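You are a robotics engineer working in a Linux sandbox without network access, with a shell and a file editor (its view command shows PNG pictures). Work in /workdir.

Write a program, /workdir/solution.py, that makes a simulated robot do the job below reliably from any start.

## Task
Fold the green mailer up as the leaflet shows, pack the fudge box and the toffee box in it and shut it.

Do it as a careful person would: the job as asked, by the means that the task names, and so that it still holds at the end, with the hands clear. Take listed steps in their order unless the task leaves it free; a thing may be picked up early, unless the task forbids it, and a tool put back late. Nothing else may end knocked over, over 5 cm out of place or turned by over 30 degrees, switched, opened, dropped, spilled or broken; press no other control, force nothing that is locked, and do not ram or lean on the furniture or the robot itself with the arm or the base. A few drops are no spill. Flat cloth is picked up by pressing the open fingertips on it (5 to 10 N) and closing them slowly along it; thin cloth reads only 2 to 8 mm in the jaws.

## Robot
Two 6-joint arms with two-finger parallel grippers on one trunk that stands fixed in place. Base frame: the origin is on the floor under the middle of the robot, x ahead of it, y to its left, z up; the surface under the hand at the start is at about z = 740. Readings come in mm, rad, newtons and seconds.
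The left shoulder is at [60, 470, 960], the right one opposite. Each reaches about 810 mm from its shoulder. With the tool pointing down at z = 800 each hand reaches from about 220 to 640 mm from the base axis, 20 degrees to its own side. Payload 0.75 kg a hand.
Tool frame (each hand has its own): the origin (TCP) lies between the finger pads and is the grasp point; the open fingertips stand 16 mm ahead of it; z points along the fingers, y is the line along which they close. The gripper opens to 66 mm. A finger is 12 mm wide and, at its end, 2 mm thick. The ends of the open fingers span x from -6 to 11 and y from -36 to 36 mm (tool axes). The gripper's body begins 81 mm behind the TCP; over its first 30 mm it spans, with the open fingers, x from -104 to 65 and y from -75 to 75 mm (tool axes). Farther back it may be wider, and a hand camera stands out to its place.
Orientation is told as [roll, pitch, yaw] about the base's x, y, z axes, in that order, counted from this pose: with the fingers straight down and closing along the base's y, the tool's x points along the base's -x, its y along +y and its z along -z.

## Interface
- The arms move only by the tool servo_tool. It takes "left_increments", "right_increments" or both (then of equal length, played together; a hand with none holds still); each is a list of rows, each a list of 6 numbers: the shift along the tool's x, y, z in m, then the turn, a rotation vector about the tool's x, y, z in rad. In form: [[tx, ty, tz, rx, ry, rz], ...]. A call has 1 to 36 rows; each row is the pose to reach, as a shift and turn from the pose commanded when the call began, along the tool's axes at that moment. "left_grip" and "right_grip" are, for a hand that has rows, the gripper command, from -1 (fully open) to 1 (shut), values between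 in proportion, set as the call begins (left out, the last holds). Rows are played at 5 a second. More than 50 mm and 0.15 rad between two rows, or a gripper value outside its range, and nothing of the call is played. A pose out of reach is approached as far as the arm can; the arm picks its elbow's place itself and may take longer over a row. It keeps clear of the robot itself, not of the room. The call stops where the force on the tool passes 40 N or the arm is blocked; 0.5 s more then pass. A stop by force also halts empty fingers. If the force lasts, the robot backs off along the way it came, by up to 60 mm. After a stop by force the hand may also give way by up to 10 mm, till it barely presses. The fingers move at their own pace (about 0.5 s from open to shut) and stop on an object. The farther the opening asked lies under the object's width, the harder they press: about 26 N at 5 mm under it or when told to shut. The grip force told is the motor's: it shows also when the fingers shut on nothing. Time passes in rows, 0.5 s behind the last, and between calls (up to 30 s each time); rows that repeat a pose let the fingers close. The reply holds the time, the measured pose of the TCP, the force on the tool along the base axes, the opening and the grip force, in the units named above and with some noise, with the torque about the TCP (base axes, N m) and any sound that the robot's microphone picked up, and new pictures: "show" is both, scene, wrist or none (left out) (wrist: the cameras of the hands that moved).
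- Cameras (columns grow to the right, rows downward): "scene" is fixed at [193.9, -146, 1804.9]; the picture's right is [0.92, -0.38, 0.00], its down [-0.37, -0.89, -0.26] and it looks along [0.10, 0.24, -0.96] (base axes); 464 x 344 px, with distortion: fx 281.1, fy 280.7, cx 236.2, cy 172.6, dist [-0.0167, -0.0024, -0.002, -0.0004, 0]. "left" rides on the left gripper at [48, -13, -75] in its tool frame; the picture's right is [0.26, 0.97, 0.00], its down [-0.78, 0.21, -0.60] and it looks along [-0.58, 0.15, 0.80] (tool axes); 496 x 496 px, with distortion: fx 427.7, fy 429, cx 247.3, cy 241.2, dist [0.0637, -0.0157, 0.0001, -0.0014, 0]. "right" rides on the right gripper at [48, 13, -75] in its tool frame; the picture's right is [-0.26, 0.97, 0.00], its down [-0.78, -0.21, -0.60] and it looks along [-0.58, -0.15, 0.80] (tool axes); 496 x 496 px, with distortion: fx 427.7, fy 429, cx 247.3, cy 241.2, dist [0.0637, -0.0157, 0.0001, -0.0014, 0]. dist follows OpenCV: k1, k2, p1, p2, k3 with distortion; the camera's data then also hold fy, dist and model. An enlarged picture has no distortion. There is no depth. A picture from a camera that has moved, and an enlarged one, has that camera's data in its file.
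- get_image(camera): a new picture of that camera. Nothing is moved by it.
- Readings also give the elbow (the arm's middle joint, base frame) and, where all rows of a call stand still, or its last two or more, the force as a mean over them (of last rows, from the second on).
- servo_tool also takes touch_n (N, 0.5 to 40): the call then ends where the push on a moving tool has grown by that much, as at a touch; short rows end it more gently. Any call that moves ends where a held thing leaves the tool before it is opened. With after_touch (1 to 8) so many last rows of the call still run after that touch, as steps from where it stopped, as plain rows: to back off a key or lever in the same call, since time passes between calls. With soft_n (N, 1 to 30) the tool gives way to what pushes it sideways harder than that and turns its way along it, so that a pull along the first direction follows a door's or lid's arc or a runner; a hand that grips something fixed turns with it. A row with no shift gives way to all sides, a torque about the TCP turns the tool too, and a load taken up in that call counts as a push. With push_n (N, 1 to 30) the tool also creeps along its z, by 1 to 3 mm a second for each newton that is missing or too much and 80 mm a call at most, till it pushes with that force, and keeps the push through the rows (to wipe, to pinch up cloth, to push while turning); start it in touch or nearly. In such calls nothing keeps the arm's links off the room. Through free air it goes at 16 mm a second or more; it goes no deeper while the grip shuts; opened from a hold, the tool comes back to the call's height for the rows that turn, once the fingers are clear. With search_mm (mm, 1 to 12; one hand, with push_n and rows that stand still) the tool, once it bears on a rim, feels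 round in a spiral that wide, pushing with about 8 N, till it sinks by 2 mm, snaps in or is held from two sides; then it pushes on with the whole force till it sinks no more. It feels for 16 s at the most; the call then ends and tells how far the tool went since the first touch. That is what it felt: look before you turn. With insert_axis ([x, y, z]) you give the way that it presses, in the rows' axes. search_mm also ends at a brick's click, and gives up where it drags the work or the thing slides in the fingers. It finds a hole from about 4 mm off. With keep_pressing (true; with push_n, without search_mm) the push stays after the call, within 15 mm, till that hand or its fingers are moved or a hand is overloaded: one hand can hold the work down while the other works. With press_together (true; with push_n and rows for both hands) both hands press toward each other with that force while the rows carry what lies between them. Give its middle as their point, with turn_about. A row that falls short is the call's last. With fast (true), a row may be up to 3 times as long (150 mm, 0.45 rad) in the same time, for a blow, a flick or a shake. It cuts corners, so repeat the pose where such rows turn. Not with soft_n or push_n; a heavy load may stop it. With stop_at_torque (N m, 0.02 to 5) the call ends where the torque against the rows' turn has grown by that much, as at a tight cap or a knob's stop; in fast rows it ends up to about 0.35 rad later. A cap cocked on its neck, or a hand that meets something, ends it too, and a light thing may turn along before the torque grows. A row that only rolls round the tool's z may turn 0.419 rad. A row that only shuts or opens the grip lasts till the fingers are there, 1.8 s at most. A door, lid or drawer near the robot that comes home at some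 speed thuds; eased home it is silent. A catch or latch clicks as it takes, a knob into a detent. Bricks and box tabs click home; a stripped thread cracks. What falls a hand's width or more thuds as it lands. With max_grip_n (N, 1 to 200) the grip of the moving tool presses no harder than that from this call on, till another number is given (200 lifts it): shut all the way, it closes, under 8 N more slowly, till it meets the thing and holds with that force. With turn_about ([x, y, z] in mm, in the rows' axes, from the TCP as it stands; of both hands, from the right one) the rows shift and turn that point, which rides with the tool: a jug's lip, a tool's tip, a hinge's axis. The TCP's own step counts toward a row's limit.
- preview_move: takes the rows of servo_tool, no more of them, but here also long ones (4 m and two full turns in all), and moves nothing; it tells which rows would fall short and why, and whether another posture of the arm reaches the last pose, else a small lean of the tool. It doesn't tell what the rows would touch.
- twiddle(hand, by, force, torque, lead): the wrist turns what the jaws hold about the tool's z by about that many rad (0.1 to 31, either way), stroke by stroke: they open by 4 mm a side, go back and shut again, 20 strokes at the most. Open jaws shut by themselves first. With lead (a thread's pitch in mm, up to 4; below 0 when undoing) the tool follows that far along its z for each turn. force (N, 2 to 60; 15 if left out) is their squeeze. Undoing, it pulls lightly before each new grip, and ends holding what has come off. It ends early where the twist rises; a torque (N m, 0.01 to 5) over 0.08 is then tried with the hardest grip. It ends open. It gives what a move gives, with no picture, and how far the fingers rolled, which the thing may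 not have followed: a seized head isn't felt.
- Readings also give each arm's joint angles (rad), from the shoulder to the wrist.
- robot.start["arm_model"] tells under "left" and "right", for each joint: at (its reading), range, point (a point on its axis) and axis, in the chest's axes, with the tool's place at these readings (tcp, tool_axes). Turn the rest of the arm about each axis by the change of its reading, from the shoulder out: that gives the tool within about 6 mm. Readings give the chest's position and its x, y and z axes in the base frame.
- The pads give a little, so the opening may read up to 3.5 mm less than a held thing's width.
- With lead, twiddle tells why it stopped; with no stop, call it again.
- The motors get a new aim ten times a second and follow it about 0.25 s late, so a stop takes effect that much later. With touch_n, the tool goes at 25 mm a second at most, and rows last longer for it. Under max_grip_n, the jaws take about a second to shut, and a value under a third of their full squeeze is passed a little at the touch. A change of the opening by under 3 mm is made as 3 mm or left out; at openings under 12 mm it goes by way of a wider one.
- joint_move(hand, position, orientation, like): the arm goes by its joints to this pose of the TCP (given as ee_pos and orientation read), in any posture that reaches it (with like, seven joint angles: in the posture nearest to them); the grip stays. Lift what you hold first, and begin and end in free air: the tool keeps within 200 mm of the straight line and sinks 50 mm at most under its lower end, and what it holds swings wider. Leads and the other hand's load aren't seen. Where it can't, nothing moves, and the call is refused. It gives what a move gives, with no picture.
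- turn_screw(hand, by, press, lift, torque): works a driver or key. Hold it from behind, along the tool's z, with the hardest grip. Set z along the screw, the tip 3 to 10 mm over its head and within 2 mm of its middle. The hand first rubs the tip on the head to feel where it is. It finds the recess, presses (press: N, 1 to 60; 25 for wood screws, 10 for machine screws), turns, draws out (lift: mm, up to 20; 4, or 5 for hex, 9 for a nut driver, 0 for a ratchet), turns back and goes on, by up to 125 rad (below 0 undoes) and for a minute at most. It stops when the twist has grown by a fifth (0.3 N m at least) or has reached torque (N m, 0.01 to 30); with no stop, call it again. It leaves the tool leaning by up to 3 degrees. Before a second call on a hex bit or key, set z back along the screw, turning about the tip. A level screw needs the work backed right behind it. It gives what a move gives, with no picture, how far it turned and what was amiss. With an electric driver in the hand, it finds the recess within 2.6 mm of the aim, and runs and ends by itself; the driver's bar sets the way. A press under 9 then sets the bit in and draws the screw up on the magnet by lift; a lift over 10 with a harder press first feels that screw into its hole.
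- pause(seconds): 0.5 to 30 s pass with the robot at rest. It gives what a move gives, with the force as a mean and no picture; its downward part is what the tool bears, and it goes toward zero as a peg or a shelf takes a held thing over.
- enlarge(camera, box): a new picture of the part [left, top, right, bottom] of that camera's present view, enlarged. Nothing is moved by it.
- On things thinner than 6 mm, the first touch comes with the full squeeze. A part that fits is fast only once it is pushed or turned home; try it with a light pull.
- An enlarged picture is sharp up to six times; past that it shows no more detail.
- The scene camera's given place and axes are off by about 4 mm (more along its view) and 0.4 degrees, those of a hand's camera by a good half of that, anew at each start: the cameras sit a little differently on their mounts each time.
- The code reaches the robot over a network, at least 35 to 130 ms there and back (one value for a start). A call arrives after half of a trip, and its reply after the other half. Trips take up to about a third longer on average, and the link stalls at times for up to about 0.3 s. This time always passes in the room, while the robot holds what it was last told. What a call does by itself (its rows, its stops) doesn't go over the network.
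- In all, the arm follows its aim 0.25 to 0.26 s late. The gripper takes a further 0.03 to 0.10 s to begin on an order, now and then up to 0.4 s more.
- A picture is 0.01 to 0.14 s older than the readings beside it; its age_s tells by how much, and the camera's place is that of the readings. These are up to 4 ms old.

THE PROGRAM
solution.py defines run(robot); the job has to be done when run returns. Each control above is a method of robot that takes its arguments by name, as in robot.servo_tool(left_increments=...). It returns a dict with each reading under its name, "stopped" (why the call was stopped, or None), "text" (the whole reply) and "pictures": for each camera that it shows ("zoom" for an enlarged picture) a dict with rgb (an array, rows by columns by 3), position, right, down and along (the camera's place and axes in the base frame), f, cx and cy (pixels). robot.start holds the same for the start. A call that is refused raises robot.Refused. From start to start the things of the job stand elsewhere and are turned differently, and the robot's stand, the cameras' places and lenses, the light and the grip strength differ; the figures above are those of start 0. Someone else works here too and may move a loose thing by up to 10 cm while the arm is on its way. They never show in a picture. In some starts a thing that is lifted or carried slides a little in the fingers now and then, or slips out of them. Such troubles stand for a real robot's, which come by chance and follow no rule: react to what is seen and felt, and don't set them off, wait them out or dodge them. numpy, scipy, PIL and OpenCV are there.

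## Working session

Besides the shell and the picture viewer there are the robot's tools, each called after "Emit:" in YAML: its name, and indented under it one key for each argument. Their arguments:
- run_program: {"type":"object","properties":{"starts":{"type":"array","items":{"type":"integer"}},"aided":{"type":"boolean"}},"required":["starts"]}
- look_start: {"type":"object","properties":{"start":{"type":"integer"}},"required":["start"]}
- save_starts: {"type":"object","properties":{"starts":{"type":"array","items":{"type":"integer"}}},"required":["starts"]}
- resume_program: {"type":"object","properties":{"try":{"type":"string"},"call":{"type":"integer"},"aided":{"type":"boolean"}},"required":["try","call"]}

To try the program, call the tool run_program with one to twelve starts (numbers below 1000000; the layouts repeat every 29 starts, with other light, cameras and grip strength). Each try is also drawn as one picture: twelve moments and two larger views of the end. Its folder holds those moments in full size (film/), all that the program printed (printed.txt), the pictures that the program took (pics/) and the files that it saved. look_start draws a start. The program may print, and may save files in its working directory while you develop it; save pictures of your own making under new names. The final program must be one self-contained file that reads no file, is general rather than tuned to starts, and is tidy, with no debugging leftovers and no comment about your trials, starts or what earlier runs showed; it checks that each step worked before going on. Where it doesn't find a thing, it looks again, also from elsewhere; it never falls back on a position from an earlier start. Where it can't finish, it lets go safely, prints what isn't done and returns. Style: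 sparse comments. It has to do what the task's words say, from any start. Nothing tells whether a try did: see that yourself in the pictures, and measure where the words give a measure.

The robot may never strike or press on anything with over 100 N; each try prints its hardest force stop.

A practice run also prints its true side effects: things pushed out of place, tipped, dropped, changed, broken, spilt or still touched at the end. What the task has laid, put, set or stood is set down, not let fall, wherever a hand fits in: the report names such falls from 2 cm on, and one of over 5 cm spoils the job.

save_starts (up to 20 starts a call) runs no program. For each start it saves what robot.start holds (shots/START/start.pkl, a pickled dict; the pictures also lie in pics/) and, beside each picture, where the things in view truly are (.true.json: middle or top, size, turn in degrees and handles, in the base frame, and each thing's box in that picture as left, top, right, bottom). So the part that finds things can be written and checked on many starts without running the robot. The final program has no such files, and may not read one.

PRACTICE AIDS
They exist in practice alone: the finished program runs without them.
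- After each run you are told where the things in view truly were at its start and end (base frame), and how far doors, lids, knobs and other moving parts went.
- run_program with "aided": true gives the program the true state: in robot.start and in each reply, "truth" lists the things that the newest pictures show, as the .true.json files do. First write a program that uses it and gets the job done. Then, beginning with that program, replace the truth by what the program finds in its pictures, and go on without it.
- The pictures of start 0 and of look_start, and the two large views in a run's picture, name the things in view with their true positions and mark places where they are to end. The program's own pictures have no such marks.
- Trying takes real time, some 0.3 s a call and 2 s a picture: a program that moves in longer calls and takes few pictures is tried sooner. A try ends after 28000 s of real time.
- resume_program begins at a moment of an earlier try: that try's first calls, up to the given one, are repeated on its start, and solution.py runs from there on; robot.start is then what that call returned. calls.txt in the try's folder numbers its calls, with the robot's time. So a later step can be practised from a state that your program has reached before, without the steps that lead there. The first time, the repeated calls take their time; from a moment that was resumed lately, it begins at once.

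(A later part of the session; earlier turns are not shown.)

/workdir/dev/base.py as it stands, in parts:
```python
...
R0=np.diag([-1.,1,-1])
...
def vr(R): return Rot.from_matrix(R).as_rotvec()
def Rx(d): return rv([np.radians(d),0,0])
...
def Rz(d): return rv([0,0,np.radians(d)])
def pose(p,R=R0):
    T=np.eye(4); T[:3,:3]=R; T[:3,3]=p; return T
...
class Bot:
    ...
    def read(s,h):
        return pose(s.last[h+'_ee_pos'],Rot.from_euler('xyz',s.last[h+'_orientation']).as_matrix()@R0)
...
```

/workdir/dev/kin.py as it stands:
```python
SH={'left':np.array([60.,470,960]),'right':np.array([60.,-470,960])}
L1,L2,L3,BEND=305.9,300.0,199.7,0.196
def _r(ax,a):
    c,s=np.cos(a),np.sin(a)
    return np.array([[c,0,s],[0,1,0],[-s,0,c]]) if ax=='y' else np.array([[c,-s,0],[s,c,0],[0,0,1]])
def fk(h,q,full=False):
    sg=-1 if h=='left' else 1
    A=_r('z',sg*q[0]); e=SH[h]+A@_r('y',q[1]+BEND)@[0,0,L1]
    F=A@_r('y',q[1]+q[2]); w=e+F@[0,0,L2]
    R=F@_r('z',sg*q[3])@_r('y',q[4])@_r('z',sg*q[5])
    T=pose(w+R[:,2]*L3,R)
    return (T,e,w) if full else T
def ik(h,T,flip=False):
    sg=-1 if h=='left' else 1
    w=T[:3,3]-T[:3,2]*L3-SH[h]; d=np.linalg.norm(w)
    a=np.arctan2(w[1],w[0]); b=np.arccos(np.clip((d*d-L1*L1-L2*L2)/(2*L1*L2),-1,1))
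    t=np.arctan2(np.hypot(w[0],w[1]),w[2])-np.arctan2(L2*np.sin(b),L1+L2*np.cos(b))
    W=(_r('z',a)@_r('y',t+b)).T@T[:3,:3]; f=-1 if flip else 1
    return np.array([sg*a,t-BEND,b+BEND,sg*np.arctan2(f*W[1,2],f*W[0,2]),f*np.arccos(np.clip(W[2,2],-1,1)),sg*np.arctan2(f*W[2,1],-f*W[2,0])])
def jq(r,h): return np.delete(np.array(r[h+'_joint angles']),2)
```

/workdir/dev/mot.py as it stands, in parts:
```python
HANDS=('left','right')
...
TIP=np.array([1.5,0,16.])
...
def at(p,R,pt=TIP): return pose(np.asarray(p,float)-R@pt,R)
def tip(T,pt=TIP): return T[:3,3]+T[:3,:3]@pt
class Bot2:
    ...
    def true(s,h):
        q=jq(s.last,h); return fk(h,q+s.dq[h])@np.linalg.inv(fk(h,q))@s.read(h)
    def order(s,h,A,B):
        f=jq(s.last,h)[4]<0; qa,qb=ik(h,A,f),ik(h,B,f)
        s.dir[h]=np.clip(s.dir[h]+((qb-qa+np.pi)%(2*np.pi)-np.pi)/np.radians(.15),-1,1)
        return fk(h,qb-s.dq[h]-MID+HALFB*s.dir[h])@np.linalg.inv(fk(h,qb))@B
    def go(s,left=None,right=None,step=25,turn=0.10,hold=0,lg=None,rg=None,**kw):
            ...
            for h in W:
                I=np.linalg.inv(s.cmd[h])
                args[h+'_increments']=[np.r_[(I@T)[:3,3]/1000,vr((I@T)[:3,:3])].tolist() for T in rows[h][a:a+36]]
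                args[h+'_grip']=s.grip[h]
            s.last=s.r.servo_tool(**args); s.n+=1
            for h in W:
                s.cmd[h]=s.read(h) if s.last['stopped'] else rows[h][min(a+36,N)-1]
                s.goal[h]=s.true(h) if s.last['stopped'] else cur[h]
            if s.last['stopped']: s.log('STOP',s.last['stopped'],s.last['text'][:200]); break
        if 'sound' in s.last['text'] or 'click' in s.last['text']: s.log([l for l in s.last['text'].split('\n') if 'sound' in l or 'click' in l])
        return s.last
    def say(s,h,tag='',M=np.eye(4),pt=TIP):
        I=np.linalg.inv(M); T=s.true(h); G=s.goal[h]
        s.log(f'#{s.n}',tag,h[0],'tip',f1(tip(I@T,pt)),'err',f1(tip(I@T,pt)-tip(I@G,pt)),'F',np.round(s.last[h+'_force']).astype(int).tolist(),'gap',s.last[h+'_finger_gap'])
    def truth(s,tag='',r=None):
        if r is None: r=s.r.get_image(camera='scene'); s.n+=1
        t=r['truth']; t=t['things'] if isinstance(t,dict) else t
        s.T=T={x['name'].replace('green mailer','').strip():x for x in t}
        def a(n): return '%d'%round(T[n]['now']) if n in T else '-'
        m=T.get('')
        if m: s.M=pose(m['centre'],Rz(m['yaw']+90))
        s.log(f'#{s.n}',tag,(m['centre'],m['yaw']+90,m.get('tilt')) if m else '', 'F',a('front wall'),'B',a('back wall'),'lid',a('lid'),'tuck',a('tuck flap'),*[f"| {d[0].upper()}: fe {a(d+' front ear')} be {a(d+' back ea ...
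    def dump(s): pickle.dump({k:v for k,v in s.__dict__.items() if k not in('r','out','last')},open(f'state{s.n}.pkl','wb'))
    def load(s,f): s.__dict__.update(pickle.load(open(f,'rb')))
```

```bash
cd /workdir; cat >> dev/kin.py <<'E'
def jac(h,q):
    T=fk(h,q); J=np.zeros((6,6))
    for j in range(6):
        U=fk(h,q+1e-5*np.eye(6)[j]); J[:,j]=np.r_[(U[:3,3]-T[:3,3])/1000,vr(U[:3,:3]@T[:3,:3].T)]/1e-5
    return J
def torques(r,h): return jac(h,jq(r,h)).T@np.r_[r[h+'_force'],r[h+'_ft_torque']]
E
cat > dev/a4.py <<'E'
exec(open('dev/base.py').read()); exec(open('dev/kin.py').read())
np.set_printoptions(precision=2,suppress=True,linewidth=200)
for run in ('005_start11','004_start11'):
  log=pickle.load(open(f'runs/{run}/log.pkl','rb'))
  for h in ('left','right'):
    L=[(r,c) for r,c in log if abs(jq(r,h)[4])>.4]
    Q=np.array([jq(r,h) for r,c in L]); C=np.array([ik(h,c[h]) for r,c in L]); tau=np.array([torques(r,h) for r,c in L])
    for j in range(6):
        A=np.c_[tau[:,j],np.ones(len(Q))]; y=np.degrees(Q-C)[:,j]; k=np.linalg.lstsq(A,y,rcond=None)[0]
        print(run,h,j,'deg/Nm, off',k,'res %.2f'%np.std(y-A@k),'sd %.2f'%y.std(),'tau',np.percentile(tau[:,j],[3,97]))
E
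python3 dev/a4.py
```

```text
005_start11 left 0 deg/Nm, off [0.14 0.07] res 0.22 sd 0.23 tau [-0.73  0.78]
005_start11 left 1 deg/Nm, off [0.17 0.39] res 0.82 sd 0.84 tau [-1.41  2.34]
005_start11 left 2 deg/Nm, off [ 0.22 -0.27] res 0.29 sd 0.57 tau [-3.39  3.35]
005_start11 left 3 deg/Nm, off [-0.22 -0.54] res 0.77 sd 0.77 tau [-0.45  0.4 ]
005_start11 left 4 deg/Nm, off [-0.16  0.51] res 0.66 sd 0.68 tau [-2.07  1.91]
005_start11 left 5 deg/Nm, off [1.77 0.57] res 0.78 sd 0.78 tau [-0.07  0.06]
005_start11 right 0 deg/Nm, off [ 0.15 -0.08] res 0.20 sd 0.21 tau [-0.81  0.79]
005_start11 right 1 deg/Nm, off [0.17 0.09] res 0.84 sd 0.86 tau [-1.42  2.45]
005_start11 right 2 deg/Nm, off [ 0.21 -0.03] res 0.27 sd 0.55 tau [-3.45  3.52]
005_start11 right 3 deg/Nm, off [-0.3  -0.37] res 0.95 sd 0.96 tau [-0.47  0.39]
005_start11 right 4 deg/Nm, off [-0.15  0.55] res 0.55 sd 0.58 tau [-2.2   1.93]
005_start11 right 5 deg/Nm, off [0.15 0.38] res 1.00 sd 1.00 tau [-0.06  0.07]
004_start11 left 0 deg/Nm, off [0.08 0.21] res 0.18 sd 0.19 tau [-1.22  1.01]
004_start11 left 1 deg/Nm, off [-0.59  0.88] res 0.63 sd 0.70 tau [-0.48  1.58]
004_start11 left 2 deg/Nm, off [ 0.13 -0.25] res 0.40 sd 0.50 tau [-3.25  3.77]
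004_start11 left 3 deg/Nm, off [-1.31  0.05] res 0.42 sd 0.46 tau [-0.23  0.32]
004_start11 left 4 deg/Nm, off [-0.07  0.93] res 0.25 sd 0.28 tau [-2.03  2.77]
004_start11 left 5 deg/Nm, off [-3.44  0.49] res 0.23 sd 0.25 tau [-0.06  0.07]
004_start11 right 0 deg/Nm, off [-0.08 -0.24] res 0.24 sd 0.24 tau [-1.21  0.67]
004_start11 right 1 deg/Nm, off [-0.04  0.1 ] res 0.67 sd 0.67 tau [-0.78  1.78]
004_start11 right 2 deg/Nm, off [ 0.19 -0.5 ] res 0.47 sd 0.63 tau [-3.43  4.04]
004_start11 right 3 deg/Nm, off [-0.94  0.24] res 0.61 sd 0.63 tau [-0.44  0.28]
004_start11 right 4 deg/Nm, off [-0.22  1.18] res 0.38 sd 0.48 tau [-2.06  2.89]
004_start11 right 5 deg/Nm, off [-8.79 -0.24] res 0.55 sd 0.60 tau [-0.05  0.04]
```

```bash
cd /workdir; python3 - <<'E'
s=open('dev/mot.py').read()
s=s.replace("""            if s.last['stopped']: s.log('STOP',s.last['stopped'],s.last['text'][:200]); break
        if 'sound' in s.last['text'] or 'click' in s.last['text']: s.log([l for l in s.last['text'].split('\\n') if 'sound' in l or 'click' in l])
""","""            s.note()
            if s.last['stopped']: break
""")
s=s[:s.index("    def dump(s)")]
s=s.replace("r=s.r.get_image(camera='scene'); s.n+=1","r=s.r.get_image(camera='scene'); s.n+=1; s.dump()")
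s+='''    def note(s):
        x=[l for l in s.last['text'].split('\\n') if not l.startswith(('t:','left_','right_','chest','left joints','right joints'))]
        if x: s.log(f'#{s.n} >>',' / '.join(x)[:260])
        s.dump()
    def dump(s):
        with open('states.pkl','ab') as f: pickle.dump({k:({a:b for a,b in v.items() if a not in('pictures','truth')} if k=='last' else v) for k,v in s.__dict__.items() if k not in('r','out')},f)
    def load(s): s.__dict__.update(pickle.loads(STATE))
    def sync(s,h):
        T=s.order(h,s.goal[h],s.goal[h]); e=Rot.from_matrix(T[:3,:3]@R0.T).as_euler('xyz')
        s.last=s.r.joint_move(hand=h,position=T[:3,3].tolist(),orientation=e.tolist()); s.cmd[h]=T; s.n+=1; s.note()
'''
open('dev/mot.py','w').write(s)
E
cat > mk.sh <<'E'
#!/bin/bash
# mk.sh exp [run call]
cd /workdir; cat dev/base.py dev/kin.py dev/flat.py dev/mot.py dev/$1.py > solution.py
if [ -n "$2" ]; then python3 - $2 $3 >> solution.py <<'P'
import sys,pickle,glob
f=open(glob.glob(f'runs/{sys.argv[1]}_*/states.pkl')[0],'rb'); n=int(sys.argv[2]); best=None
try:
    while 1:
        s=pickle.load(f)
        if s['n']==n: best=s
except EOFError: pass
assert best
print('STATE=',repr(pickle.dumps(best)))
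P
fi
E
cat > lg.sh <<'E'
#!/bin/bash
cat $(ls -d /workdir/runs/* | tail -1)/log.txt | cut -c1-${1:-200}
E
chmod +x lg.sh
cat > dev/e5.py <<'E'
def run(robot):
    b=Bot2(robot); b.n=9
    b.dq={'left':np.radians([0.4, -0.0, -0.2, 0.4, -0.8, -0.8]),'right':np.radians([1.2, -0.4, -0.1, -3.4, 0.5, -0.8])}
    M=pose([274,-132,740],Rz(-10))
    P=lambda u,v,z,R:M@at([u,v,z],R)
    b.goal={h:b.true(h) for h in HANDS}
    b.sync('left'); b.sync('right')
    Rr=Rx(20)@R0; Rl=Rx(-40)@R0
    b.go(P(0,265,15,Rl),P(10,-30,15,Rr),lg=1,rg=1); b.say('left','',M); b.say('right','',M)
    b.go(right=P(10,-30,-10,Rr),step=3,touch_n=6); b.say('right','touch',M)
    b.go(right=b.goal['right'],hold=6,push_n=12,keep_pressing=True); b.say('right','push',M)
    for name,Rl,g,pt in (('closed40',Rx(-40)@R0,1,TIP),('vert',Rx(0)@R0,1,TIP),('open60',Rx(-60)@R0,-1,TIP+[0,34,0])):
        Q=lambda v,z:M@at([0,v,z],Rl,pt)
        b.go(Q(265,15),lg=g); b.go(Q(265,-10),step=3,touch_n=5); b.say('left',name,M,pt); z0=tip(b.true('left'),pt)[2]-740
        for v in (256,251,247,243):
            b.go(Q(v,z0-1.5),step=3); b.say('left',v,M,pt)
        b.truth()
        for v,z in ((243,z0+5),(240,z0+15)):
            b.go(Q(v,z),step=3); b.say('left',(v,z),M,pt); b.truth()
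        b.say('right','',M)
        b.go(Q(275,15)); b.truth(); M=b.M.copy(); M[2,3]=740
E
./mk.sh e5; cat runs/007_start3/calls.txt | head -12
```

```text
1 2.2 s servo_tool
2 4.8 s servo_tool
3 6.6 s servo_tool
4 9.6 s servo_tool
5 12.7 s servo_tool
6 14.3 s servo_tool
7 16.1 s servo_tool
8 19.0 s servo_tool
9 22.5 s servo_tool
10 24.9 s servo_tool
11 26.7 s servo_tool
12 27.6 s servo_tool
```

Emit:
resume_program:
  try: "007_start3"
  call: 9
  aided: true

```text
start 3: the program ran to its end; ended at 65 s after 44 calls; force stops 0; side effects: xmas box is still touched; picture: runs/008_start3/film.png
truly, at the start (base frame, mm): green mailer middle [274.0, -132.0, 741.0], turned -100.0 degrees; fudge box middle [345.0, 338.0, 751.0], turned 135.0 degrees; green mailer inside top [277.0, -132.0, 743.0], turned -100.0 degrees; toffee box middle [345.0, -375.0, 750.0], turned -67.0 degrees; green mailer right lid wing middle [451.0, -287.0, 741.0], turned to 0.0 degrees (shut 90.0, open 0.0); green mailer left wall top middle [304.0, 47.0, 741.0], turned to 0.0 degrees (shut 90.0, open 0.0); green mailer left inner wall middle [311.0, 83.0, 741.0], turned to 0.0 degrees (shut 90.0, open 0.0); green mailer left outer wall middle [298.0, 9.0, 741.0], turned to 0.0 degrees (shut 90.0, open 0.0); green mailer right back ear middle [349.0, -282.0, 741.0], turned to 0.0 degrees (shut 90.0, open 0.0); green mailer left back ear middle [395.0, -16.0, 741.0], turned to 0.0 degrees (shut 90.0, open 0.0); green mailer left front ear middle [198.0, 18.0, 741.0], turned to -0.0 degrees (shut 90.0, open 0.0); green mailer right wall top middle [243.0, -310.0, 741.0], turned to 0.0 degrees (shut 90.0, open 0.0); green mailer left lid wing middle [493.0, -45.0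, 741.0], turned to 0.0 degrees (shut 90.0, open 0.0); green mailer right outer wall middle [249.0, -273.0, 741.0], turned to 0.0 degrees (shut 90.0, open 0.0); green mailer right inner wall middle [236.0, -347.0, 741.0], turned to 0.0 degrees (shut 90.0, open 0.0); green mailer lid middle [471.0, -166.0, 741.0], turned to 0.0 degrees (shut 90.0, open 0.0)
truly, at the end (base frame, mm): green mailer middle [279.0, -125.0, 741.0], turned -101.0 degrees; fudge box middle [345.0, 338.0, 751.0], turned 135.0 degrees; green mailer inside top [283.0, -126.0, 743.0], turned -101.0 degrees; toffee box middle [346.0, -375.0, 750.0], turned -68.0 degrees; green mailer left inner wall middle [319.0, 89.0, 743.0], turned to 0.7 degrees (shut 90.0, open 0.0); green mailer back wall middle [378.0, -144.0, 742.0], turned to 0.0 degrees (shut 90.0, open 0.0); green mailer left wall top middle [312.0, 52.0, 742.0], turned to 0.6 degrees (shut 90.0, open 0.0); green mailer right outer wall middle [253.0, -266.0, 742.0], turned to 0.0 degrees (shut 90.0, open 0.0); green mailer front wall middle [180.0, -107.0, 742.0], turned to 0.0 degrees (shut 90.0, open 0.0); green mailer right back ear middle [352.0, -276.0, 742.0], turned to 0.0 degrees (shut 90.0, open 0.0); green mailer left outer wall middle [305.0, 15.0, 742.0], turned to 0.3 degrees (shut 90.0, open 0.0); green mailer right wall top middle [246.0, -303.0, 742.0], turned to -0.0 degrees (shut 90.0, open 0.0); green mailer right front ear middle [156.0, -240.0, 742.0], turned to 0.0 degrees (shut 90.0, open 0.0); green mailer left front ear middle [206.0, 26.0, 742.0], turned to 0.0 degrees (shut 90.0, open 0.0); green mailer left back ear middle [402.0, -11.0, 742.0], turned to 0.0 degrees (shut 90.0, open 0.0); green mailer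 right inner wall middle [239.0, -340.0, 742.0], turned to -0.0 degrees (shut 90.0, open 0.0)
truly, parts that move: green mailer right lid wing turns from 90 (shut) to 0 (open) degrees: 0 at the start, 0 to 0 on the way, 0 at the end; green mailer left wall top turns from 90 (shut) to 0 (open) degrees: 0 at the start, -0.1 to 4 on the way, 0.6 at the end; green mailer left inner wall turns from 90 (shut) to 0 (open) degrees: 0 at the start, 0 to 4.3 on the way, 0.7 at the end; green mailer left outer wall turns from 90 (shut) to 0 (open) degrees: 0 at the start, 0 to 0.4 on the way, 0.3 at the end; green mailer right back ear turns from 90 (shut) to 0 (open) degrees: 0 at the start, 0 to 0 on the way, 0 at the end; green mailer left back ear turns from 90 (shut) to 0 (open) degrees: 0 at the start, 0 to 0 on the way, 0 at the end; green mailer left front ear turns from 90 (shut) to 0 (open) degrees: -0 at the start, -0 to -0 on the way, 0 at the end; green mailer right wall top turns from 90 (shut) to 0 (open) degrees: 0 at the start, 0 to 0 on the way, -0 at the end
```

```bash
cd /workdir; ./lg.sh 250
```

```text
#12  l tip [-1.8, 270.5, 8.8] err [-1.8, 5.5, -6.2] F [-6, 4, 3] gap 0.0
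#12  r tip [8.9, -35.7, 9.3] err [-1.1, -5.7, -5.7] F [-4, -5, 4] gap 0.0
#13 >> stopped in row 3 (right hand): the force on the tool changed by as much as was asked; the commanded pose now lies on the row's line, as far along as the tool got
#13 touch r tip [9.2, -33.3, 7.5] err [0.0, 0.0, 0.0] F [0, 0, 1] gap 0.0
#14 push r tip [11.2, -27.4, 7.4] err [2.0, 5.9, -0.2] F [-5, -5, 12] gap 0.0
#16 >> stopped in row 4 (left hand): the force on the tool changed by as much as was asked; the commanded pose now lies on the row's line, as far along as the tool got
#16 closed40 l tip [-1.8, 270.5, 4.0] err [0.0, 0.0, 0.0] F [1, -1, -2] gap 0.0
#17 256 l tip [2.7, 256.3, 6.8] err [2.7, 0.3, 4.3] F [-5, 4, 3] gap 0.0
#18 251 l tip [3.0, 250.2, 7.2] err [3.0, -0.8, 4.7] F [-5, 4, 4] gap 0.0
#19 247 l tip [1.8, 247.1, 5.8] err [1.8, 0.1, 3.3] F [-5, 5, 5] gap 0.0
#20 243 l tip [1.7, 242.3, 5.8] err [1.7, -0.7, 3.3] F [-4, 5, 5] gap 0.0
#21  ([278.0, -124.0, 741.0], -10.0, 0) F 0 B 0 lid - tuck - | L: fe 0 be 0 w 0,0,0 wg - | R: fe 0 be 0 w 0,0,0 wg -
#22 (243, np.float64(9.008492958187503)) l tip [2.3, 242.2, 11.1] err [2.3, -0.8, 2.1] F [6, -5, -6] gap 0.0
#23  ([278.0, -124.0, 741.0], -10.0, 0) F 0 B 0 lid - tuck - | L: fe 0 be 0 w 0,0,0 wg - | R: fe 0 be 0 w 0,0,0 wg -
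#24 (240, np.float64(19.008492958187503)) l tip [1.3, 239.5, 20.2] err [1.3, -0.5, 1.2] F [3, -3, -6] gap 0.0
#25  ([278.0, -124.0, 741.0], -10.0, 0) F 0 B 0 lid - tuck - | L: fe 0 be 0 w 0,0,0 wg - | R: fe 0 be 0 w 0,0,0 wg -
#25  r tip [11.8, -25.8, 7.3] err [2.6, 7.4, -0.2] F [-3, -7, 14] gap 0.0
#27  ([278.0, -124.0, 741.0], -10.0, 0) F 0 B 0 lid - tuck - | L: fe 0 be 0 w 0,0,0 wg - | R: fe 0 be 0 w 0,0,0 wg -
#29 >> stopped in row 9 (left hand): the force on the tool changed by as much as was asked; the commanded pose now lies on the row's line, as far along as the tool got
#29 vert l tip [2.3, 263.1, 0.8] err [0.0, 0.0, 0.0] F [-4, 6, 0] gap 0.0
#30 256 l tip [0.9, 253.3, 1.0] err [0.9, -2.7, 1.7] F [-6, 9, 3] gap 0.0
#31 251 l tip [0.9, 253.1, 0.9] err [0.9, 2.1, 1.6] F [-7, 16, 7] gap 0.0
#32 247 l tip [2.0, 252.3, 0.7] err [2.0, 5.3, 1.4] F [-8, 19, 8] gap 0.0
#33 243 l tip [3.3, 251.6, 0.9] err [3.3, 8.6, 1.6] F [-8, 23, 13] gap 0.0
#34  ([278.0, -125.0, 741.0], -11.0, 0) F 0 B 0 lid - tuck - | L: fe 0 be 0 w 0,0,0 wg - | R: fe 0 be 0 w 0,0,0 wg -
#35 (243, np.float64(5.790978741834124)) l tip [3.7, 250.3, 2.1] err [3.7, 7.3, -3.7] F [3, 8, -5] gap 0.0
#36  ([279.0, -126.0, 741.0], -11.0, 0) F 0 B 0 lid - tuck - | L: fe 0 be 0 w 0,0,1 wg - | R: fe 0 be 0 w 0,0,0 wg -
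#37 (240, np.float64(15.790978741834124)) l tip [3.4, 249.4, 11.0] err [3.4, 9.4, -4.8] F [0, 13, 0] gap 0.0
#38  ([279.0, -126.0, 741.0], -11.0, 0) F 0 B 0 lid - tuck - | L: fe 0 be 0 w 0,4,4 wg - | R: fe 0 be 0 w 0,0,0 wg -
#38  r tip [9.7, -34.4, 7.1] err [3.0, 7.5, -0.5] F [-3, -9, 17] gap 0.0
#40  ([279.0, -126.0, 741.0], -11.0, 0) F 0 B 0 lid - tuck - | L: fe 0 be 0 w 0,1,1 wg - | R: fe 0 be 0 w 0,0,0 wg -
#42 >> stopped in row 3 (left hand): the force on the tool changed by as much as was asked; the commanded pose now lies on the row's line, as far along as the tool got
#42 open60 l tip [0.7, 264.4, 10.4] err [0.0, 0.0, 0.0] F [5, -2, -4] gap 65.8
#43 256 l tip [1.1, 256.3, 9.6] err [1.1, 0.3, 0.8] F [-4, 4, 5] gap 65.8
#44 251 l tip [0.8, 251.4, 10.1] err [0.8, 0.4, 1.2] F [-6, 5, 4] gap 65.8
#45 247 l tip [0.4, 247.6, 9.4] err [0.4, 0.6, 0.5] F [-5, 3, 4] gap 65.8
#46 243 l tip [-0.2, 243.5, 9.5] err [-0.2, 0.5, 0.6] F [-4, 4, 3] gap 65.8
#47  ([279.0, -126.0, 741.0], -11.0, 0) F 0 B 0 lid - tuck - | L: fe 0 be 0 w 0,1,1 wg - | R: fe 0 be 0 w 0,0,0 wg -
#48 (243, np.float64(15.373435018869714)) l tip [-2.9, 244.5, 14.6] err [-2.9, 1.5, -0.7] F [5, -4, -7] gap 65.8
#49  ([279.0, -126.0, 741.0], -11.0, 0) F 0 B 0 lid - tuck - | L: fe 0 be 0 w 0,1,1 wg - | R: fe 0 be 0 w 0,0,0 wg -
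#50 (240, np.float64(25.373435018869714)) l tip [-2.3, 242.7, 23.4] err [-2.3, 2.7, -1.9] F [4, -3, -7] gap 65.8
#51  ([279.0, -125.0, 741.0], -11.0, 0) F 0 B 0 lid - tuck - | L: fe 0 be 0 w 0,1,1 wg - | R: fe 0 be 0 w 0,0,0 wg -
#51  r tip [9.2, -31.6, 7.5] err [3.2, 8.3, -0.0] F [-3, -6, 16] gap 0.0
#53  ([279.0, -125.0, 741.0], -11.0, 0) F 0 B 0 lid - tuck - | L: fe 0 be 0 w 0,1,1 wg - | R: fe 0 be 0 w 0,0,0 wg -
```

```bash
cd /workdir
cat > dev/e6.py <<'E'
def run(robot):
    b=Bot2(robot); b.load()
    M=pose([278,-124,740],Rz(-10))
    Rl=Rx(-40)@R0
    Q=lambda v,z:M@at([0,v,z],Rl)
    b.sync('left')
    for v,z in ((265,5),(262,0),(256,-1),(251,-1),(246,-1)):
        b.go(Q(v,z),step=3); b.say('left',v,M)
    b.truth()
    for v,z in ((244,8),(240,15),(225,20),(200,25),(175,30),(150,35),(125,40),(100,45),(80,45),(150,50),(230,50)):
        b.go(Q(v,z),step=6); b.say('left',(v,z),M); b.truth()
    b.say('right','',M)
    robot.pause(seconds=20); b.n+=1; b.truth()
E
./mk.sh e6 008 15
```

```text
(no output)
```

Emit:
resume_program:
  try: "008_start3"
  call: 15
  aided: true

```text
start 3: the program ran to its end; ended at 80 s after 31 calls; force stops 2, the hardest at 45 N; side effects: xmas box is still touched; picture: runs/009_start3/film.png
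truly, at the start (base frame, mm): green mailer middle [274.0, -132.0, 741.0], turned -100.0 degrees; fudge box middle [345.0, 338.0, 751.0], turned 135.0 degrees; green mailer inside top [277.0, -132.0, 743.0], turned -100.0 degrees; toffee box middle [345.0, -375.0, 750.0], turned -67.0 degrees; green mailer right lid wing middle [451.0, -287.0, 741.0], turned to 0.0 degrees (shut 90.0, open 0.0); green mailer left wall top middle [304.0, 47.0, 741.0], turned to 0.0 degrees (shut 90.0, open 0.0); green mailer left inner wall middle [311.0, 83.0, 741.0], turned to 0.0 degrees (shut 90.0, open 0.0); green mailer left outer wall middle [298.0, 9.0, 741.0], turned to 0.0 degrees (shut 90.0, open 0.0); green mailer right back ear middle [349.0, -282.0, 741.0], turned to 0.0 degrees (shut 90.0, open 0.0); green mailer left back ear middle [395.0, -16.0, 741.0], turned to 0.0 degrees (shut 90.0, open 0.0); green mailer left front ear middle [198.0, 18.0, 741.0], turned to -0.0 degrees (shut 90.0, open 0.0); green mailer right wall top middle [243.0, -310.0, 741.0], turned to 0.0 degrees (shut 90.0, open 0.0); green mailer left lid wing middle [493.0, -45.0, 741.0], turned to 0.0 degrees (shut 90.0, open 0.0); green mailer right outer wall middle [249.0, -273.0, 741.0], turned to 0.0 degrees (shut 90.0, open 0.0); green mailer right inner wall middle [236.0, -347.0, 741.0], turned to 0.0 degrees (shut 90.0, open 0.0); green mailer lid middle [471.0, -166.0, 741.0], turned to 0.0 degrees (shut 90.0, open 0.0)
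truly, at the end (base frame, mm): green mailer middle [277.0, -124.0, 741.0], turned -100.0 degrees; fudge box middle [345.0, 338.0, 751.0], turned 135.0 degrees; green mailer inside top [281.0, -125.0, 743.0], turned -100.0 degrees; toffee box middle [346.0, -375.0, 750.0], turned -68.0 degrees; green mailer left inner wall middle [316.0, 91.0, 741.0], turned to 0.0 degrees (shut 90.0, open 0.0); green mailer left wall top middle [309.0, 54.0, 741.0], turned to -0.0 degrees (shut 90.0, open 0.0); green mailer back wall middle [377.0, -142.0, 741.0], turned to -0.0 degrees (shut 90.0, open 0.0); green mailer right outer wall middle [252.0, -265.0, 741.0], turned to -0.0 degrees (shut 90.0, open 0.0); green mailer left outer wall middle [302.0, 17.0, 741.0], turned to -0.0 degrees (shut 90.0, open 0.0); green mailer front wall middle [178.0, -107.0, 742.0], turned to 0.0 degrees (shut 90.0, open 0.0); green mailer right back ear middle [352.0, -275.0, 742.0], turned to 0.0 degrees (shut 90.0, open 0.0); green mailer right wall top middle [246.0, -302.0, 741.0], turned to 0.0 degrees (shut 90.0, open 0.0); green mailer left front ear middle [203.0, 26.0, 742.0], turned to 0.0 degrees (shut 90.0, open 0.0); green mailer left back ear middle [399.0, -9.0, 742.0], turned to 0.0 degrees (shut 90.0, open 0.0); green mailer right inner wall middle [239.0, -339.0, 741.0], turned to 0.0 degrees (shut 90.0, open 0.0); green mailer lid middle [475.0, -159.0, 741.0], turned to 0.0 degrees (shut 90.0, open 0.0)
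truly, parts that move: green mailer right lid wing turns from 90 (shut) to 0 (open) degrees: 0 at the start, 0 to 0 on the way, 0 at the end; green mailer left wall top turns from 90 (shut) to 0 (open) degrees: 0 at the start, 0 to 0 on the way, -0 at the end; green mailer left inner wall turns from 90 (shut) to 0 (open) degrees: 0 at the start, 0 to 0 on the way, 0 at the end; green mailer left outer wall turns from 90 (shut) to 0 (open) degrees: 0 at the start, 0 to 0 on the way, -0 at the end; green mailer right back ear turns from 90 (shut) to 0 (open) degrees: 0 at the start, 0 to 0 on the way, 0 at the end; green mailer left back ear turns from 90 (shut) to 0 (open) degrees: 0 at the start, 0 to 0 on the way, 0 at the end; green mailer left front ear turns from 90 (shut) to 0 (open) degrees: -0 at the start, -0 to -0 on the way, 0 at the end; green mailer right wall top turns from 90 (shut) to 0 (open) degrees: 0 at the start, 0 to 0 on the way, 0 at the end
```

```bash
cd /workdir; ./lg.sh 150
```

```text
#17 265 l tip [-2.3, 264.6, 2.5] err [-2.3, -0.4, -2.5] F [-6, 1, 8] gap 0.0
#18 262 l tip [-2.0, 264.6, 2.3] err [-2.0, 2.6, 2.3] F [-12, 21, 27] gap 0.0
#19 >> stops so far: 1, the hardest at 45 N / stopped in row 3 (left hand): the force on the tool passed its limit at 45 N (the readings are from afte
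#19 256 l tip [-1.2, 262.2, 5.5] err [0.0, 0.0, 0.0] F [1, 0, 0] gap 0.0
#20 >> stops so far: 2, the hardest at 45 N / stopped in row 5 (left hand): the force on the tool passed its limit at 41 N (the readings are from afte
#20 251 l tip [2.8, 260.3, 2.9] err [0.0, 0.0, 0.0] F [4, -1, 2] gap 0.0
#21 >> stops so far: 2, the hardest at 45 N
#21 246 l tip [6.4, 254.4, 3.3] err [6.4, 8.4, 4.3] F [-7, 21, 20] gap 0.0
#22  ([278.0, -124.0, 741.0], -10.0, 0) F 0 B 0 lid - tuck - | L: fe 0 be 0 w 0,0,0 wg - | R: fe 0 be 0 w 0,0,0 wg -
#23 >> stops so far: 2, the hardest at 45 N
#23 (244, 8) l tip [1.7, 247.2, 7.7] err [1.7, 3.2, -0.3] F [0, 0, -6] gap 0.0
#24  ([277.0, -124.0, 741.0], -10.0, 0) F 0 B 0 lid - tuck - | L: fe 0 be 0 w 0,0,0 wg - | R: fe 0 be 0 w 0,0,0 wg -
#25 >> stops so far: 2, the hardest at 45 N
#25 (240, 15) l tip [1.4, 242.5, 15.0] err [1.4, 2.5, -0.0] F [-1, 1, -5] gap 0.0
#26  ([277.0, -124.0, 741.0], -10.0, 0) F 0 B 0 lid - tuck - | L: fe 0 be 0 w 0,0,0 wg - | R: fe 0 be 0 w 0,0,0 wg -
#27 >> stops so far: 2, the hardest at 45 N
#27 (225, 20) l tip [1.7, 228.0, 20.5] err [1.7, 3.0, 0.5] F [-1, 2, -4] gap 0.0
#28  ([277.0, -124.0, 741.0], -10.0, 0) F 0 B 0 lid - tuck - | L: fe 0 be 0 w 0,0,0 wg - | R: fe 0 be 0 w 0,0,0 wg -
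#29 >> stops so far: 2, the hardest at 45 N
#29 (200, 25) l tip [0.5, 203.2, 24.1] err [0.5, 3.2, -0.9] F [-5, 6, 3] gap 0.0
#30  ([277.0, -124.0, 741.0], -10.0, 0) F 0 B 0 lid - tuck - | L: fe 0 be 0 w 0,0,0 wg - | R: fe 0 be 0 w 0,0,0 wg -
#31 >> stops so far: 2, the hardest at 45 N
#31 (175, 30) l tip [1.2, 177.7, 29.7] err [1.2, 2.7, -0.3] F [-5, 6, 3] gap 0.0
#32  ([277.0, -124.0, 741.0], -10.0, 0) F 0 B 0 lid - tuck - | L: fe 0 be 0 w 0,0,0 wg - | R: fe 0 be 0 w 0,0,0 wg -
#33 >> stops so far: 2, the hardest at 45 N
#33 (150, 35) l tip [-0.4, 154.0, 32.6] err [-0.4, 4.0, -2.4] F [-5, 7, 4] gap 0.0
#34  ([277.0, -124.0, 741.0], -10.0, 0) F 0 B 0 lid - tuck - | L: fe 0 be 0 w 0,0,0 wg - | R: fe 0 be 0 w 0,0,0 wg -
#35 >> stops so far: 2, the hardest at 45 N
#35 (125, 40) l tip [-0.0, 127.9, 38.8] err [-0.0, 2.9, -1.2] F [-5, 7, 3] gap 0.0
#36  ([277.0, -124.0, 741.0], -10.0, 0) F 0 B 0 lid - tuck - | L: fe 0 be 0 w 0,0,0 wg - | R: fe 0 be 0 w 0,0,0 wg -
#37 >> stops so far: 2, the hardest at 45 N
#37 (100, 45) l tip [0.9, 103.7, 43.7] err [0.9, 3.7, -1.3] F [-5, 7, 3] gap 0.0
#38  ([277.0, -124.0, 741.0], -10.0, 0) F 0 B 0 lid 0 tuck - | L: fe 0 be 0 w 0,-,0 wg - | R: fe 0 be 0 w 0,0,0 wg -
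#39 >> stops so far: 2, the hardest at 45 N
#39 (80, 45) l tip [0.3, 82.2, 44.0] err [0.3, 2.2, -1.0] F [-4, 8, 3] gap 0.0
#40  ([277.0, -124.0, 741.0], -10.0, 0) F 0 B 0 lid - tuck - | L: fe 0 be 0 w 0,0,0 wg - | R: fe 0 be 0 w 0,0,0 wg -
#41 >> stops so far: 2, the hardest at 45 N
#41 (150, 50) l tip [-0.8, 156.2, 46.2] err [-0.8, 6.2, -3.8] F [5, -7, -5] gap 0.0
#42  ([277.0, -124.0, 741.0], -10.0, 0) F 0 B 0 lid - tuck - | L: fe 0 be 0 w 0,0,0 wg - | R: fe 0 be 0 w 0,0,0 wg -
#43 >> stops so far: 2, the hardest at 45 N
#43 (230, 50) l tip [-1.2, 232.9, 48.8] err [-1.2, 2.9, -1.2] F [5, -5, -6] gap 0.0
#44  ([277.0, -124.0, 741.0], -10.0, 0) F 0 B 0 lid - tuck - | L: fe 0 be 0 w 0,0,0 wg - | R: fe 0 be 0 w 0,0,0 wg -
#44  r tip [8.8, -34.4, 7.8] err [2.1, 7.5, 0.3] F [-1, 0, 1] gap 0.0
#46  ([277.0, -124.0, 741.0], -10.0, 0) F 0 B 0 lid - tuck - | L: fe 0 be 0 w 0,0,0 wg - | R: fe 0 be 0 w 0,0,0 wg -
```

```bash
cd /workdir; sed -i "s/'left joints','right joints'))\]/'left joints','right joints','stops so far'))]/" dev/mot.py
cat > dev/e7.py <<'E'
def run(robot):
    b=Bot2(robot); b.load()
    M=pose([279,-126,740],Rz(-10.5))
    for v,z,t in ((236,28,10),(228,40,25),(212,45,40),(190,35,45),(165,35,45),(140,40,45),(115,45,45),(90,45,45),(150,55,45),(230,50,45)):
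        b.go(M@at([0,v,z],Rx(-t)@R0),step=6); b.say('left',(v,z),M); b.truth()
    robot.pause(seconds=20); b.n+=1; b.truth()
E
./mk.sh e7 008 37
```

```text
(no output)
```

Emit:
resume_program:
  try: "008_start3"
  call: 37
  aided: true

```text
start 3: the program ran to its end; ended at 92 s after 22 calls; force stops 0; side effects: xmas box is still touched; picture: runs/010_start3/film.png
truly, at the start (base frame, mm): green mailer middle [274.0, -132.0, 741.0], turned -100.0 degrees; fudge box middle [345.0, 338.0, 751.0], turned 135.0 degrees; green mailer inside top [277.0, -132.0, 743.0], turned -100.0 degrees; toffee box middle [345.0, -375.0, 750.0], turned -67.0 degrees; green mailer right lid wing middle [451.0, -287.0, 741.0], turned to 0.0 degrees (shut 90.0, open 0.0); green mailer left wall top middle [304.0, 47.0, 741.0], turned to 0.0 degrees (shut 90.0, open 0.0); green mailer left inner wall middle [311.0, 83.0, 741.0], turned to 0.0 degrees (shut 90.0, open 0.0); green mailer left outer wall middle [298.0, 9.0, 741.0], turned to 0.0 degrees (shut 90.0, open 0.0); green mailer right back ear middle [349.0, -282.0, 741.0], turned to 0.0 degrees (shut 90.0, open 0.0); green mailer left back ear middle [395.0, -16.0, 741.0], turned to 0.0 degrees (shut 90.0, open 0.0); green mailer left front ear middle [198.0, 18.0, 741.0], turned to -0.0 degrees (shut 90.0, open 0.0); green mailer right wall top middle [243.0, -310.0, 741.0], turned to 0.0 degrees (shut 90.0, open 0.0); green mailer left lid wing middle [493.0, -45.0, 741.0], turned to 0.0 degrees (shut 90.0, open 0.0); green mailer right outer wall middle [249.0, -273.0, 741.0], turned to 0.0 degrees (shut 90.0, open 0.0); green mailer right inner wall middle [236.0, -347.0, 741.0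], turned to 0.0 degrees (shut 90.0, open 0.0); green mailer lid middle [471.0, -166.0, 741.0], turned to 0.0 degrees (shut 90.0, open 0.0)
truly, at the end (base frame, mm): green mailer middle [280.0, -156.0, 741.0], turned -103.0 degrees; fudge box middle [345.0, 338.0, 751.0], turned 135.0 degrees; green mailer inside top [284.0, -157.0, 743.0], turned -103.0 degrees; toffee box middle [343.0, -400.0, 750.0], turned -66.0 degrees; green mailer left inner wall middle [322.0, 30.0, 811.0], turned to 20.4 degrees (shut 90.0, open 0.0); green mailer back wall middle [379.0, -178.0, 741.0], turned to 0.0 degrees (shut 90.0, open 0.0); green mailer left wall top middle [318.0, 9.0, 782.0], turned to 1.3 degrees (shut 90.0, open 0.0); green mailer front wall middle [182.0, -133.0, 742.0], turned to 0.1 degrees (shut 90.0, open 0.0); green mailer right outer wall middle [248.0, -295.0, 742.0], turned to 0.0 degrees (shut 90.0, open 0.0); green mailer left outer wall middle [310.0, -22.0, 761.0], turned to 33.5 degrees (shut 90.0, open 0.0); green mailer right back ear middle [347.0, -309.0, 742.0], turned to 0.7 degrees (shut 90.0, open 0.0); green mailer left front ear middle [213.0, -2.0, 742.0], turned to 0.0 degrees (shut 90.0, open 0.0); green mailer left back ear middle [407.0, -46.0, 742.0], turned to 0.2 degrees (shut 90.0, open 0.0); green mailer right wall top middle [240.0, -332.0, 742.0], turned to -0.0 degrees (shut 90.0, open 0.0); green mailer lid middle [475.0, -200.0, 741.0], turned to -0.0 degrees (shut 90.0, open 0.0); green mailer right inner wall middle [231.0, -368.0, 741.0], turned to 0.0 degrees (shut 90.0, open 0.0)
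truly, parts that move: green mailer right lid wing turns from 90 (shut) to 0 (open) degrees: 0 at the start, 0 to 0 on the way, 0 at the end; green mailer left wall top turns from 90 (shut) to 0 (open) degrees: 0 at the start, -0.1 to 13.6 on the way, 1.3 at the end; green mailer left inner wall turns from 90 (shut) to 0 (open) degrees: 0 at the start, 0 to 42.9 on the way, 20.4 at the end; green mailer left outer wall turns from 90 (shut) to 0 (open) degrees: 0 at the start, 0 to 75.1 on the way, 33.5 at the end; green mailer right back ear turns from 90 (shut) to 0 (open) degrees: 0 at the start, 0 to 0.7 on the way, 0.7 at the end; green mailer left back ear turns from 90 (shut) to 0 (open) degrees: 0 at the start, 0 to 0.2 on the way, 0.2 at the end; green mailer left front ear turns from 90 (shut) to 0 (open) degrees: -0 at the start, -0 to -0 on the way, 0 at the end; green mailer right wall top turns from 90 (shut) to 0 (open) degrees: 0 at the start, 0 to 0 on the way, -0 at the end
```

```bash
cd /workdir; ./lg.sh 110
```

```text
#38 (236, 28) l tip [2.1, 245.5, 22.6] err [2.1, 9.5, -5.4] F [7, 1, -2] gap 0.0
#39  ([279.0, -129.0, 741.0], -11.0, 0) F 0 B 0 lid - tuck - | L: fe 0 be 0 w 0,9,9 wg - | R: fe 0 be 0 w 0,0,
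#40 (228, 40) l tip [3.3, 237.0, 38.5] err [3.3, 9.0, -1.5] F [4, 6, 2] gap 0.0
#41  ([279.0, -129.0, 741.0], -11.0, 0) F 0 B 0 lid - tuck - | L: fe 0 be 0 w 0,14,20 wg - | R: fe 0 be 0 w 0,
#42 (212, 45) l tip [7.5, 219.7, 47.3] err [7.5, 7.7, 2.3] F [3, 9, 9] gap 0.0
#43  ([279.0, -140.0, 741.0], -11.0, 0) F 0 B 0 lid 0 tuck - | L: fe 0 be 0 w 0,12,30 wg - | R: fe - be 0 w 0,
#44 (190, 35) l tip [5.4, 189.5, 36.6] err [5.4, -0.5, 1.6] F [-5, 7, 5] gap 0.0
#45  ([279.0, -155.0, 741.0], -12.0, 0) F 0 B 0 lid 0 tuck - | L: fe 0 be 0 w 0,11,42 wg - | R: fe - be 0 w 0,
#46 (165, 35) l tip [2.3, 165.0, 33.7] err [2.3, 0.0, -1.3] F [-4, 7, 4] gap 0.0
#47  ([279.0, -155.0, 741.0], -12.0, 0) F 0 B 0 lid 0 tuck - | L: fe 0 be 0 w 12,12,43 wg - | R: fe - be 0 w 0
#48 (140, 40) l tip [5.3, 146.4, 38.3] err [5.3, 6.4, -1.7] F [-8, 21, 9] gap 0.0
#49  ([279.0, -155.0, 741.0], -12.0, 0) F 0 B 0 lid 0 tuck - | L: fe 0 be 0 w 29,9,33 wg - | R: fe - be 0 w 0,
#50 (115, 45) l tip [3.9, 116.4, 45.5] err [3.9, 1.4, 0.5] F [-4, 10, 4] gap 0.0
#51  ([280.0, -156.0, 741.0], -13.0, 0) F 0 B 0 lid 0 tuck - | L: fe 0 be 0 w 55,2,20 wg - | R: fe - be 1 w 0,
#52 (90, 45) l tip [4.3, 92.1, 45.0] err [4.3, 2.1, 0.0] F [-5, 10, 4] gap 0.0
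#53  ([280.0, -156.0, 741.0], -13.0, 0) F 0 B 0 lid 0 tuck - | L: fe 0 be 0 w 75,1,20 wg - | R: fe - be 1 w 0,
#54 (150, 55) l tip [0.9, 149.7, 53.0] err [0.9, -0.3, -2.0] F [5, -7, -6] gap 0.0
#55  ([280.0, -156.0, 741.0], -13.0, 0) F 0 B 0 lid 0 tuck - | L: fe 0 be 0 w 39,1,20 wg - | R: fe - be 1 w 0,
#56 (230, 50) l tip [0.7, 230.5, 48.8] err [0.7, 0.5, -1.2] F [5, -5, -5] gap 0.0
#57  ([280.0, -156.0, 741.0], -13.0, 0) F 0 B 0 lid 0 tuck - | L: fe 0 be 0 w 34,1,20 wg - | R: fe - be 1 w 0,
#59  ([280.0, -156.0, 741.0], -13.0, 0) F 0 B 0 lid 0 tuck - | L: fe 0 be 0 w 34,1,20 wg - | R: fe - be 1 w 0,
```

```bash
cd /workdir
cat > dev/e8.py <<'E'
def run(robot):
    b=Bot2(robot); b.load()
    M=pose([280,-156,740],Rz(-13))
    def Q(a,t=45,r=48): return M@at([0,108.3+r*np.cos(np.radians(a)),1.5+r*np.sin(np.radians(a))],Rx(-t)@R0)
    for a in (90,105,120,135,150,165):
        t=45 if a<130 else 30
        b.go([Q(x,t) for x in range(60,a+1,15)],step=10); b.truth(f'push {a}')
        b.go([Q(x,t) for x in range(a,29,-15)],step=15); b.truth('free')
E
./mk.sh e8 010 55
```

```text
(no output)
```

Emit:
resume_program:
  try: "010_start3"
  call: 55
  aided: true

```text
start 3: the program ran to its end; ended at 100 s after 24 calls; force stops 1, the hardest at 41 N; side effects: xmas box is still touched; xmas box left inner is still touched; picture: runs/011_start3/film.png
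truly, at the start (base frame, mm): green mailer middle [274.0, -132.0, 741.0], turned -100.0 degrees; fudge box middle [345.0, 338.0, 751.0], turned 135.0 degrees; green mailer inside top [277.0, -132.0, 743.0], turned -100.0 degrees; toffee box middle [345.0, -375.0, 750.0], turned -67.0 degrees; green mailer right lid wing middle [451.0, -287.0, 741.0], turned to 0.0 degrees (shut 90.0, open 0.0); green mailer left wall top middle [304.0, 47.0, 741.0], turned to 0.0 degrees (shut 90.0, open 0.0); green mailer left inner wall middle [311.0, 83.0, 741.0], turned to 0.0 degrees (shut 90.0, open 0.0); green mailer left outer wall middle [298.0, 9.0, 741.0], turned to 0.0 degrees (shut 90.0, open 0.0); green mailer right back ear middle [349.0, -282.0, 741.0], turned to 0.0 degrees (shut 90.0, open 0.0); green mailer left back ear middle [395.0, -16.0, 741.0], turned to 0.0 degrees (shut 90.0, open 0.0); green mailer left front ear middle [198.0, 18.0, 741.0], turned to -0.0 degrees (shut 90.0, open 0.0); green mailer right wall top middle [243.0, -310.0, 741.0], turned to 0.0 degrees (shut 90.0, open 0.0); green mailer left lid wing middle [493.0, -45.0, 741.0], turned to 0.0 degrees (shut 90.0, open 0.0); green mailer right outer wall middle [249.0, -273.0, 741.0], turned to 0.0 degrees (shut 90.0, open 0.0); green mailer right inner wall middle [236.0, -347.0, 741.0], turned to 0.0 degrees (shut 90.0, open 0.0); green mailer lid middle [471.0, -166.0, 741.0], turned to 0.0 degrees (shut 90.0, open 0.0)
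truly, at the end (base frame, mm): green mailer middle [283.0, -163.0, 741.0], turned -103.0 degrees; fudge box middle [345.0, 338.0, 751.0], turned 135.0 degrees; green mailer inside top [287.0, -164.0, 743.0], turned -103.0 degrees; toffee box middle [343.0, -407.0, 750.0], turned -66.0 degrees; green mailer left outer wall middle [309.0, -53.0, 776.0], turned to 82.3 degrees (shut 90.0, open 0.0); green mailer left wall top middle [310.0, -48.0, 813.0], turned to -7.8 degrees (shut 90.0, open 0.0); green mailer left inner wall middle [315.0, -27.0, 843.0], turned to -21.9 degrees (shut 90.0, open 0.0); green mailer back wall middle [381.0, -187.0, 741.0], turned to -0.0 degrees (shut 90.0, open 0.0); green mailer left front ear middle [217.0, -9.0, 742.0], turned to 0.1 degrees (shut 90.0, open 0.0); green mailer front wall middle [185.0, -140.0, 742.0], turned to 0.0 degrees (shut 90.0, open 0.0); green mailer left back ear middle [411.0, -55.0, 742.0], turned to 0.3 degrees (shut 90.0, open 0.0); green mailer right outer wall middle [250.0, -302.0, 742.0], turned to 0.0 degrees (shut 90.0, open 0.0); green mailer right back ear middle [349.0, -318.0, 742.0], turned to 0.6 degrees (shut 90.0, open 0.0); green mailer right wall top middle [241.0, -339.0, 742.0], turned to -0.0 degrees (shut 90.0, open 0.0); green mailer lid middle [478.0, -209.0, 742.0], turned to 0.0 degrees (shut 90.0, open 0.0); green mailer left lid wing middle [507.0, -90.0, 742.0], turned to 0.3 degrees (shut 90.0, open 0.0)
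truly, parts that move: green mailer right lid wing turns from 90 (shut) to 0 (open) degrees: 0 at the start, 0 to 0 on the way, 0 at the end; green mailer left wall top turns from 90 (shut) to 0 (open) degrees: 0 at the start, -14.4 to 13.6 on the way, -7.8 at the end; green mailer left inner wall turns from 90 (shut) to 0 (open) degrees: 0 at the start, -31.7 to 42.9 on the way, -21.9 at the end; green mailer left outer wall turns from 90 (shut) to 0 (open) degrees: 0 at the start, 0 to 142 on the way, 82.3 at the end; green mailer right back ear turns from 90 (shut) to 0 (open) degrees: 0 at the start, 0 to 0.7 on the way, 0.6 at the end; green mailer left back ear turns from 90 (shut) to 0 (open) degrees: 0 at the start, 0 to 0.3 on the way, 0.3 at the end; green mailer left front ear turns from 90 (shut) to 0 (open) degrees: -0 at the start, -0 to 0.1 on the way, 0.1 at the end; green mailer right wall top turns from 90 (shut) to 0 (open) degrees: 0 at the start, 0 to 0 on the way, -0 at the end
```

```bash
cd /workdir; ./lg.sh 110
```

```text
#57 push 90 ([280.0, -156.0, 741.0], -13.0, 0) F 0 B 0 lid 0 tuck - | L: fe 0 be 0 w -,-,20 wg 0 | R: fe - be 
#59 free ([280.0, -156.0, 741.0], -13.0, 0) F 0 B 0 lid 0 tuck - | L: fe 0 be 0 w 46,2,23 wg 0 | R: fe - be 1 
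#61 push 105 ([280.0, -156.0, 741.0], -13.0, 0) F 0 B 0 lid 0 tuck - | L: fe 0 be 0 w 104,-,19 wg 0 | R: fe - 
#63 free ([280.0, -156.0, 741.0], -13.0, 0) F 0 B 0 lid 0 tuck - | L: fe 0 be 0 w 48,2,22 wg 0 | R: fe - be 1 
#65 push 120 ([280.0, -156.0, 741.0], -13.0, 0) F 0 B 0 lid 0 tuck - | L: fe 0 be 0 w 119,-5,9 wg 0 | R: fe - 
#67 free ([280.0, -155.0, 741.0], -13.0, 0) F 0 B 0 lid 0 tuck - | L: fe 0 be 0 w 57,0,18 wg 0 | R: fe - be 1 
#69 push 135 ([280.0, -155.0, 741.0], -13.0, 0) F 0 B 0 lid 0 tuck - | L: fe 0 be 0 w 134,-9,-18 wg 0 | R: fe 
#71 free ([280.0, -155.0, 741.0], -13.0, 0) F 0 B 0 lid 0 tuck - | L: fe 0 be 0 w 84,-8,-19 wg 0 | R: fe - be 
#73 push 150 ([281.0, -158.0, 741.0], -13.0, 0) F 0 B 0 lid 0 tuck - | L: fe 0 be 0 w 142,-14,-30 wg 0 | R: fe
#75 free ([281.0, -158.0, 741.0], -13.0, 0) F 0 B 0 lid 0 tuck - | L: fe 0 be 0 w 82,-7,-19 wg 0 | R: fe - be 
#76 >> stopped in row 17 (left hand): the force on the tool passed its limit at 41 N (the readings are from af
#77 push 165 ([283.0, -162.0, 741.0], -13.0, 0) F 0 B 0 lid 0 tuck - | L: fe 0 be 0 w 141,-14,-32 wg 0 | R: fe
#79 free ([283.0, -163.0, 741.0], -13.0, 0) F 0 B 0 lid 0 tuck - | L: fe 0 be 0 w 82,-8,-22 wg 0 | R: fe - be 
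```

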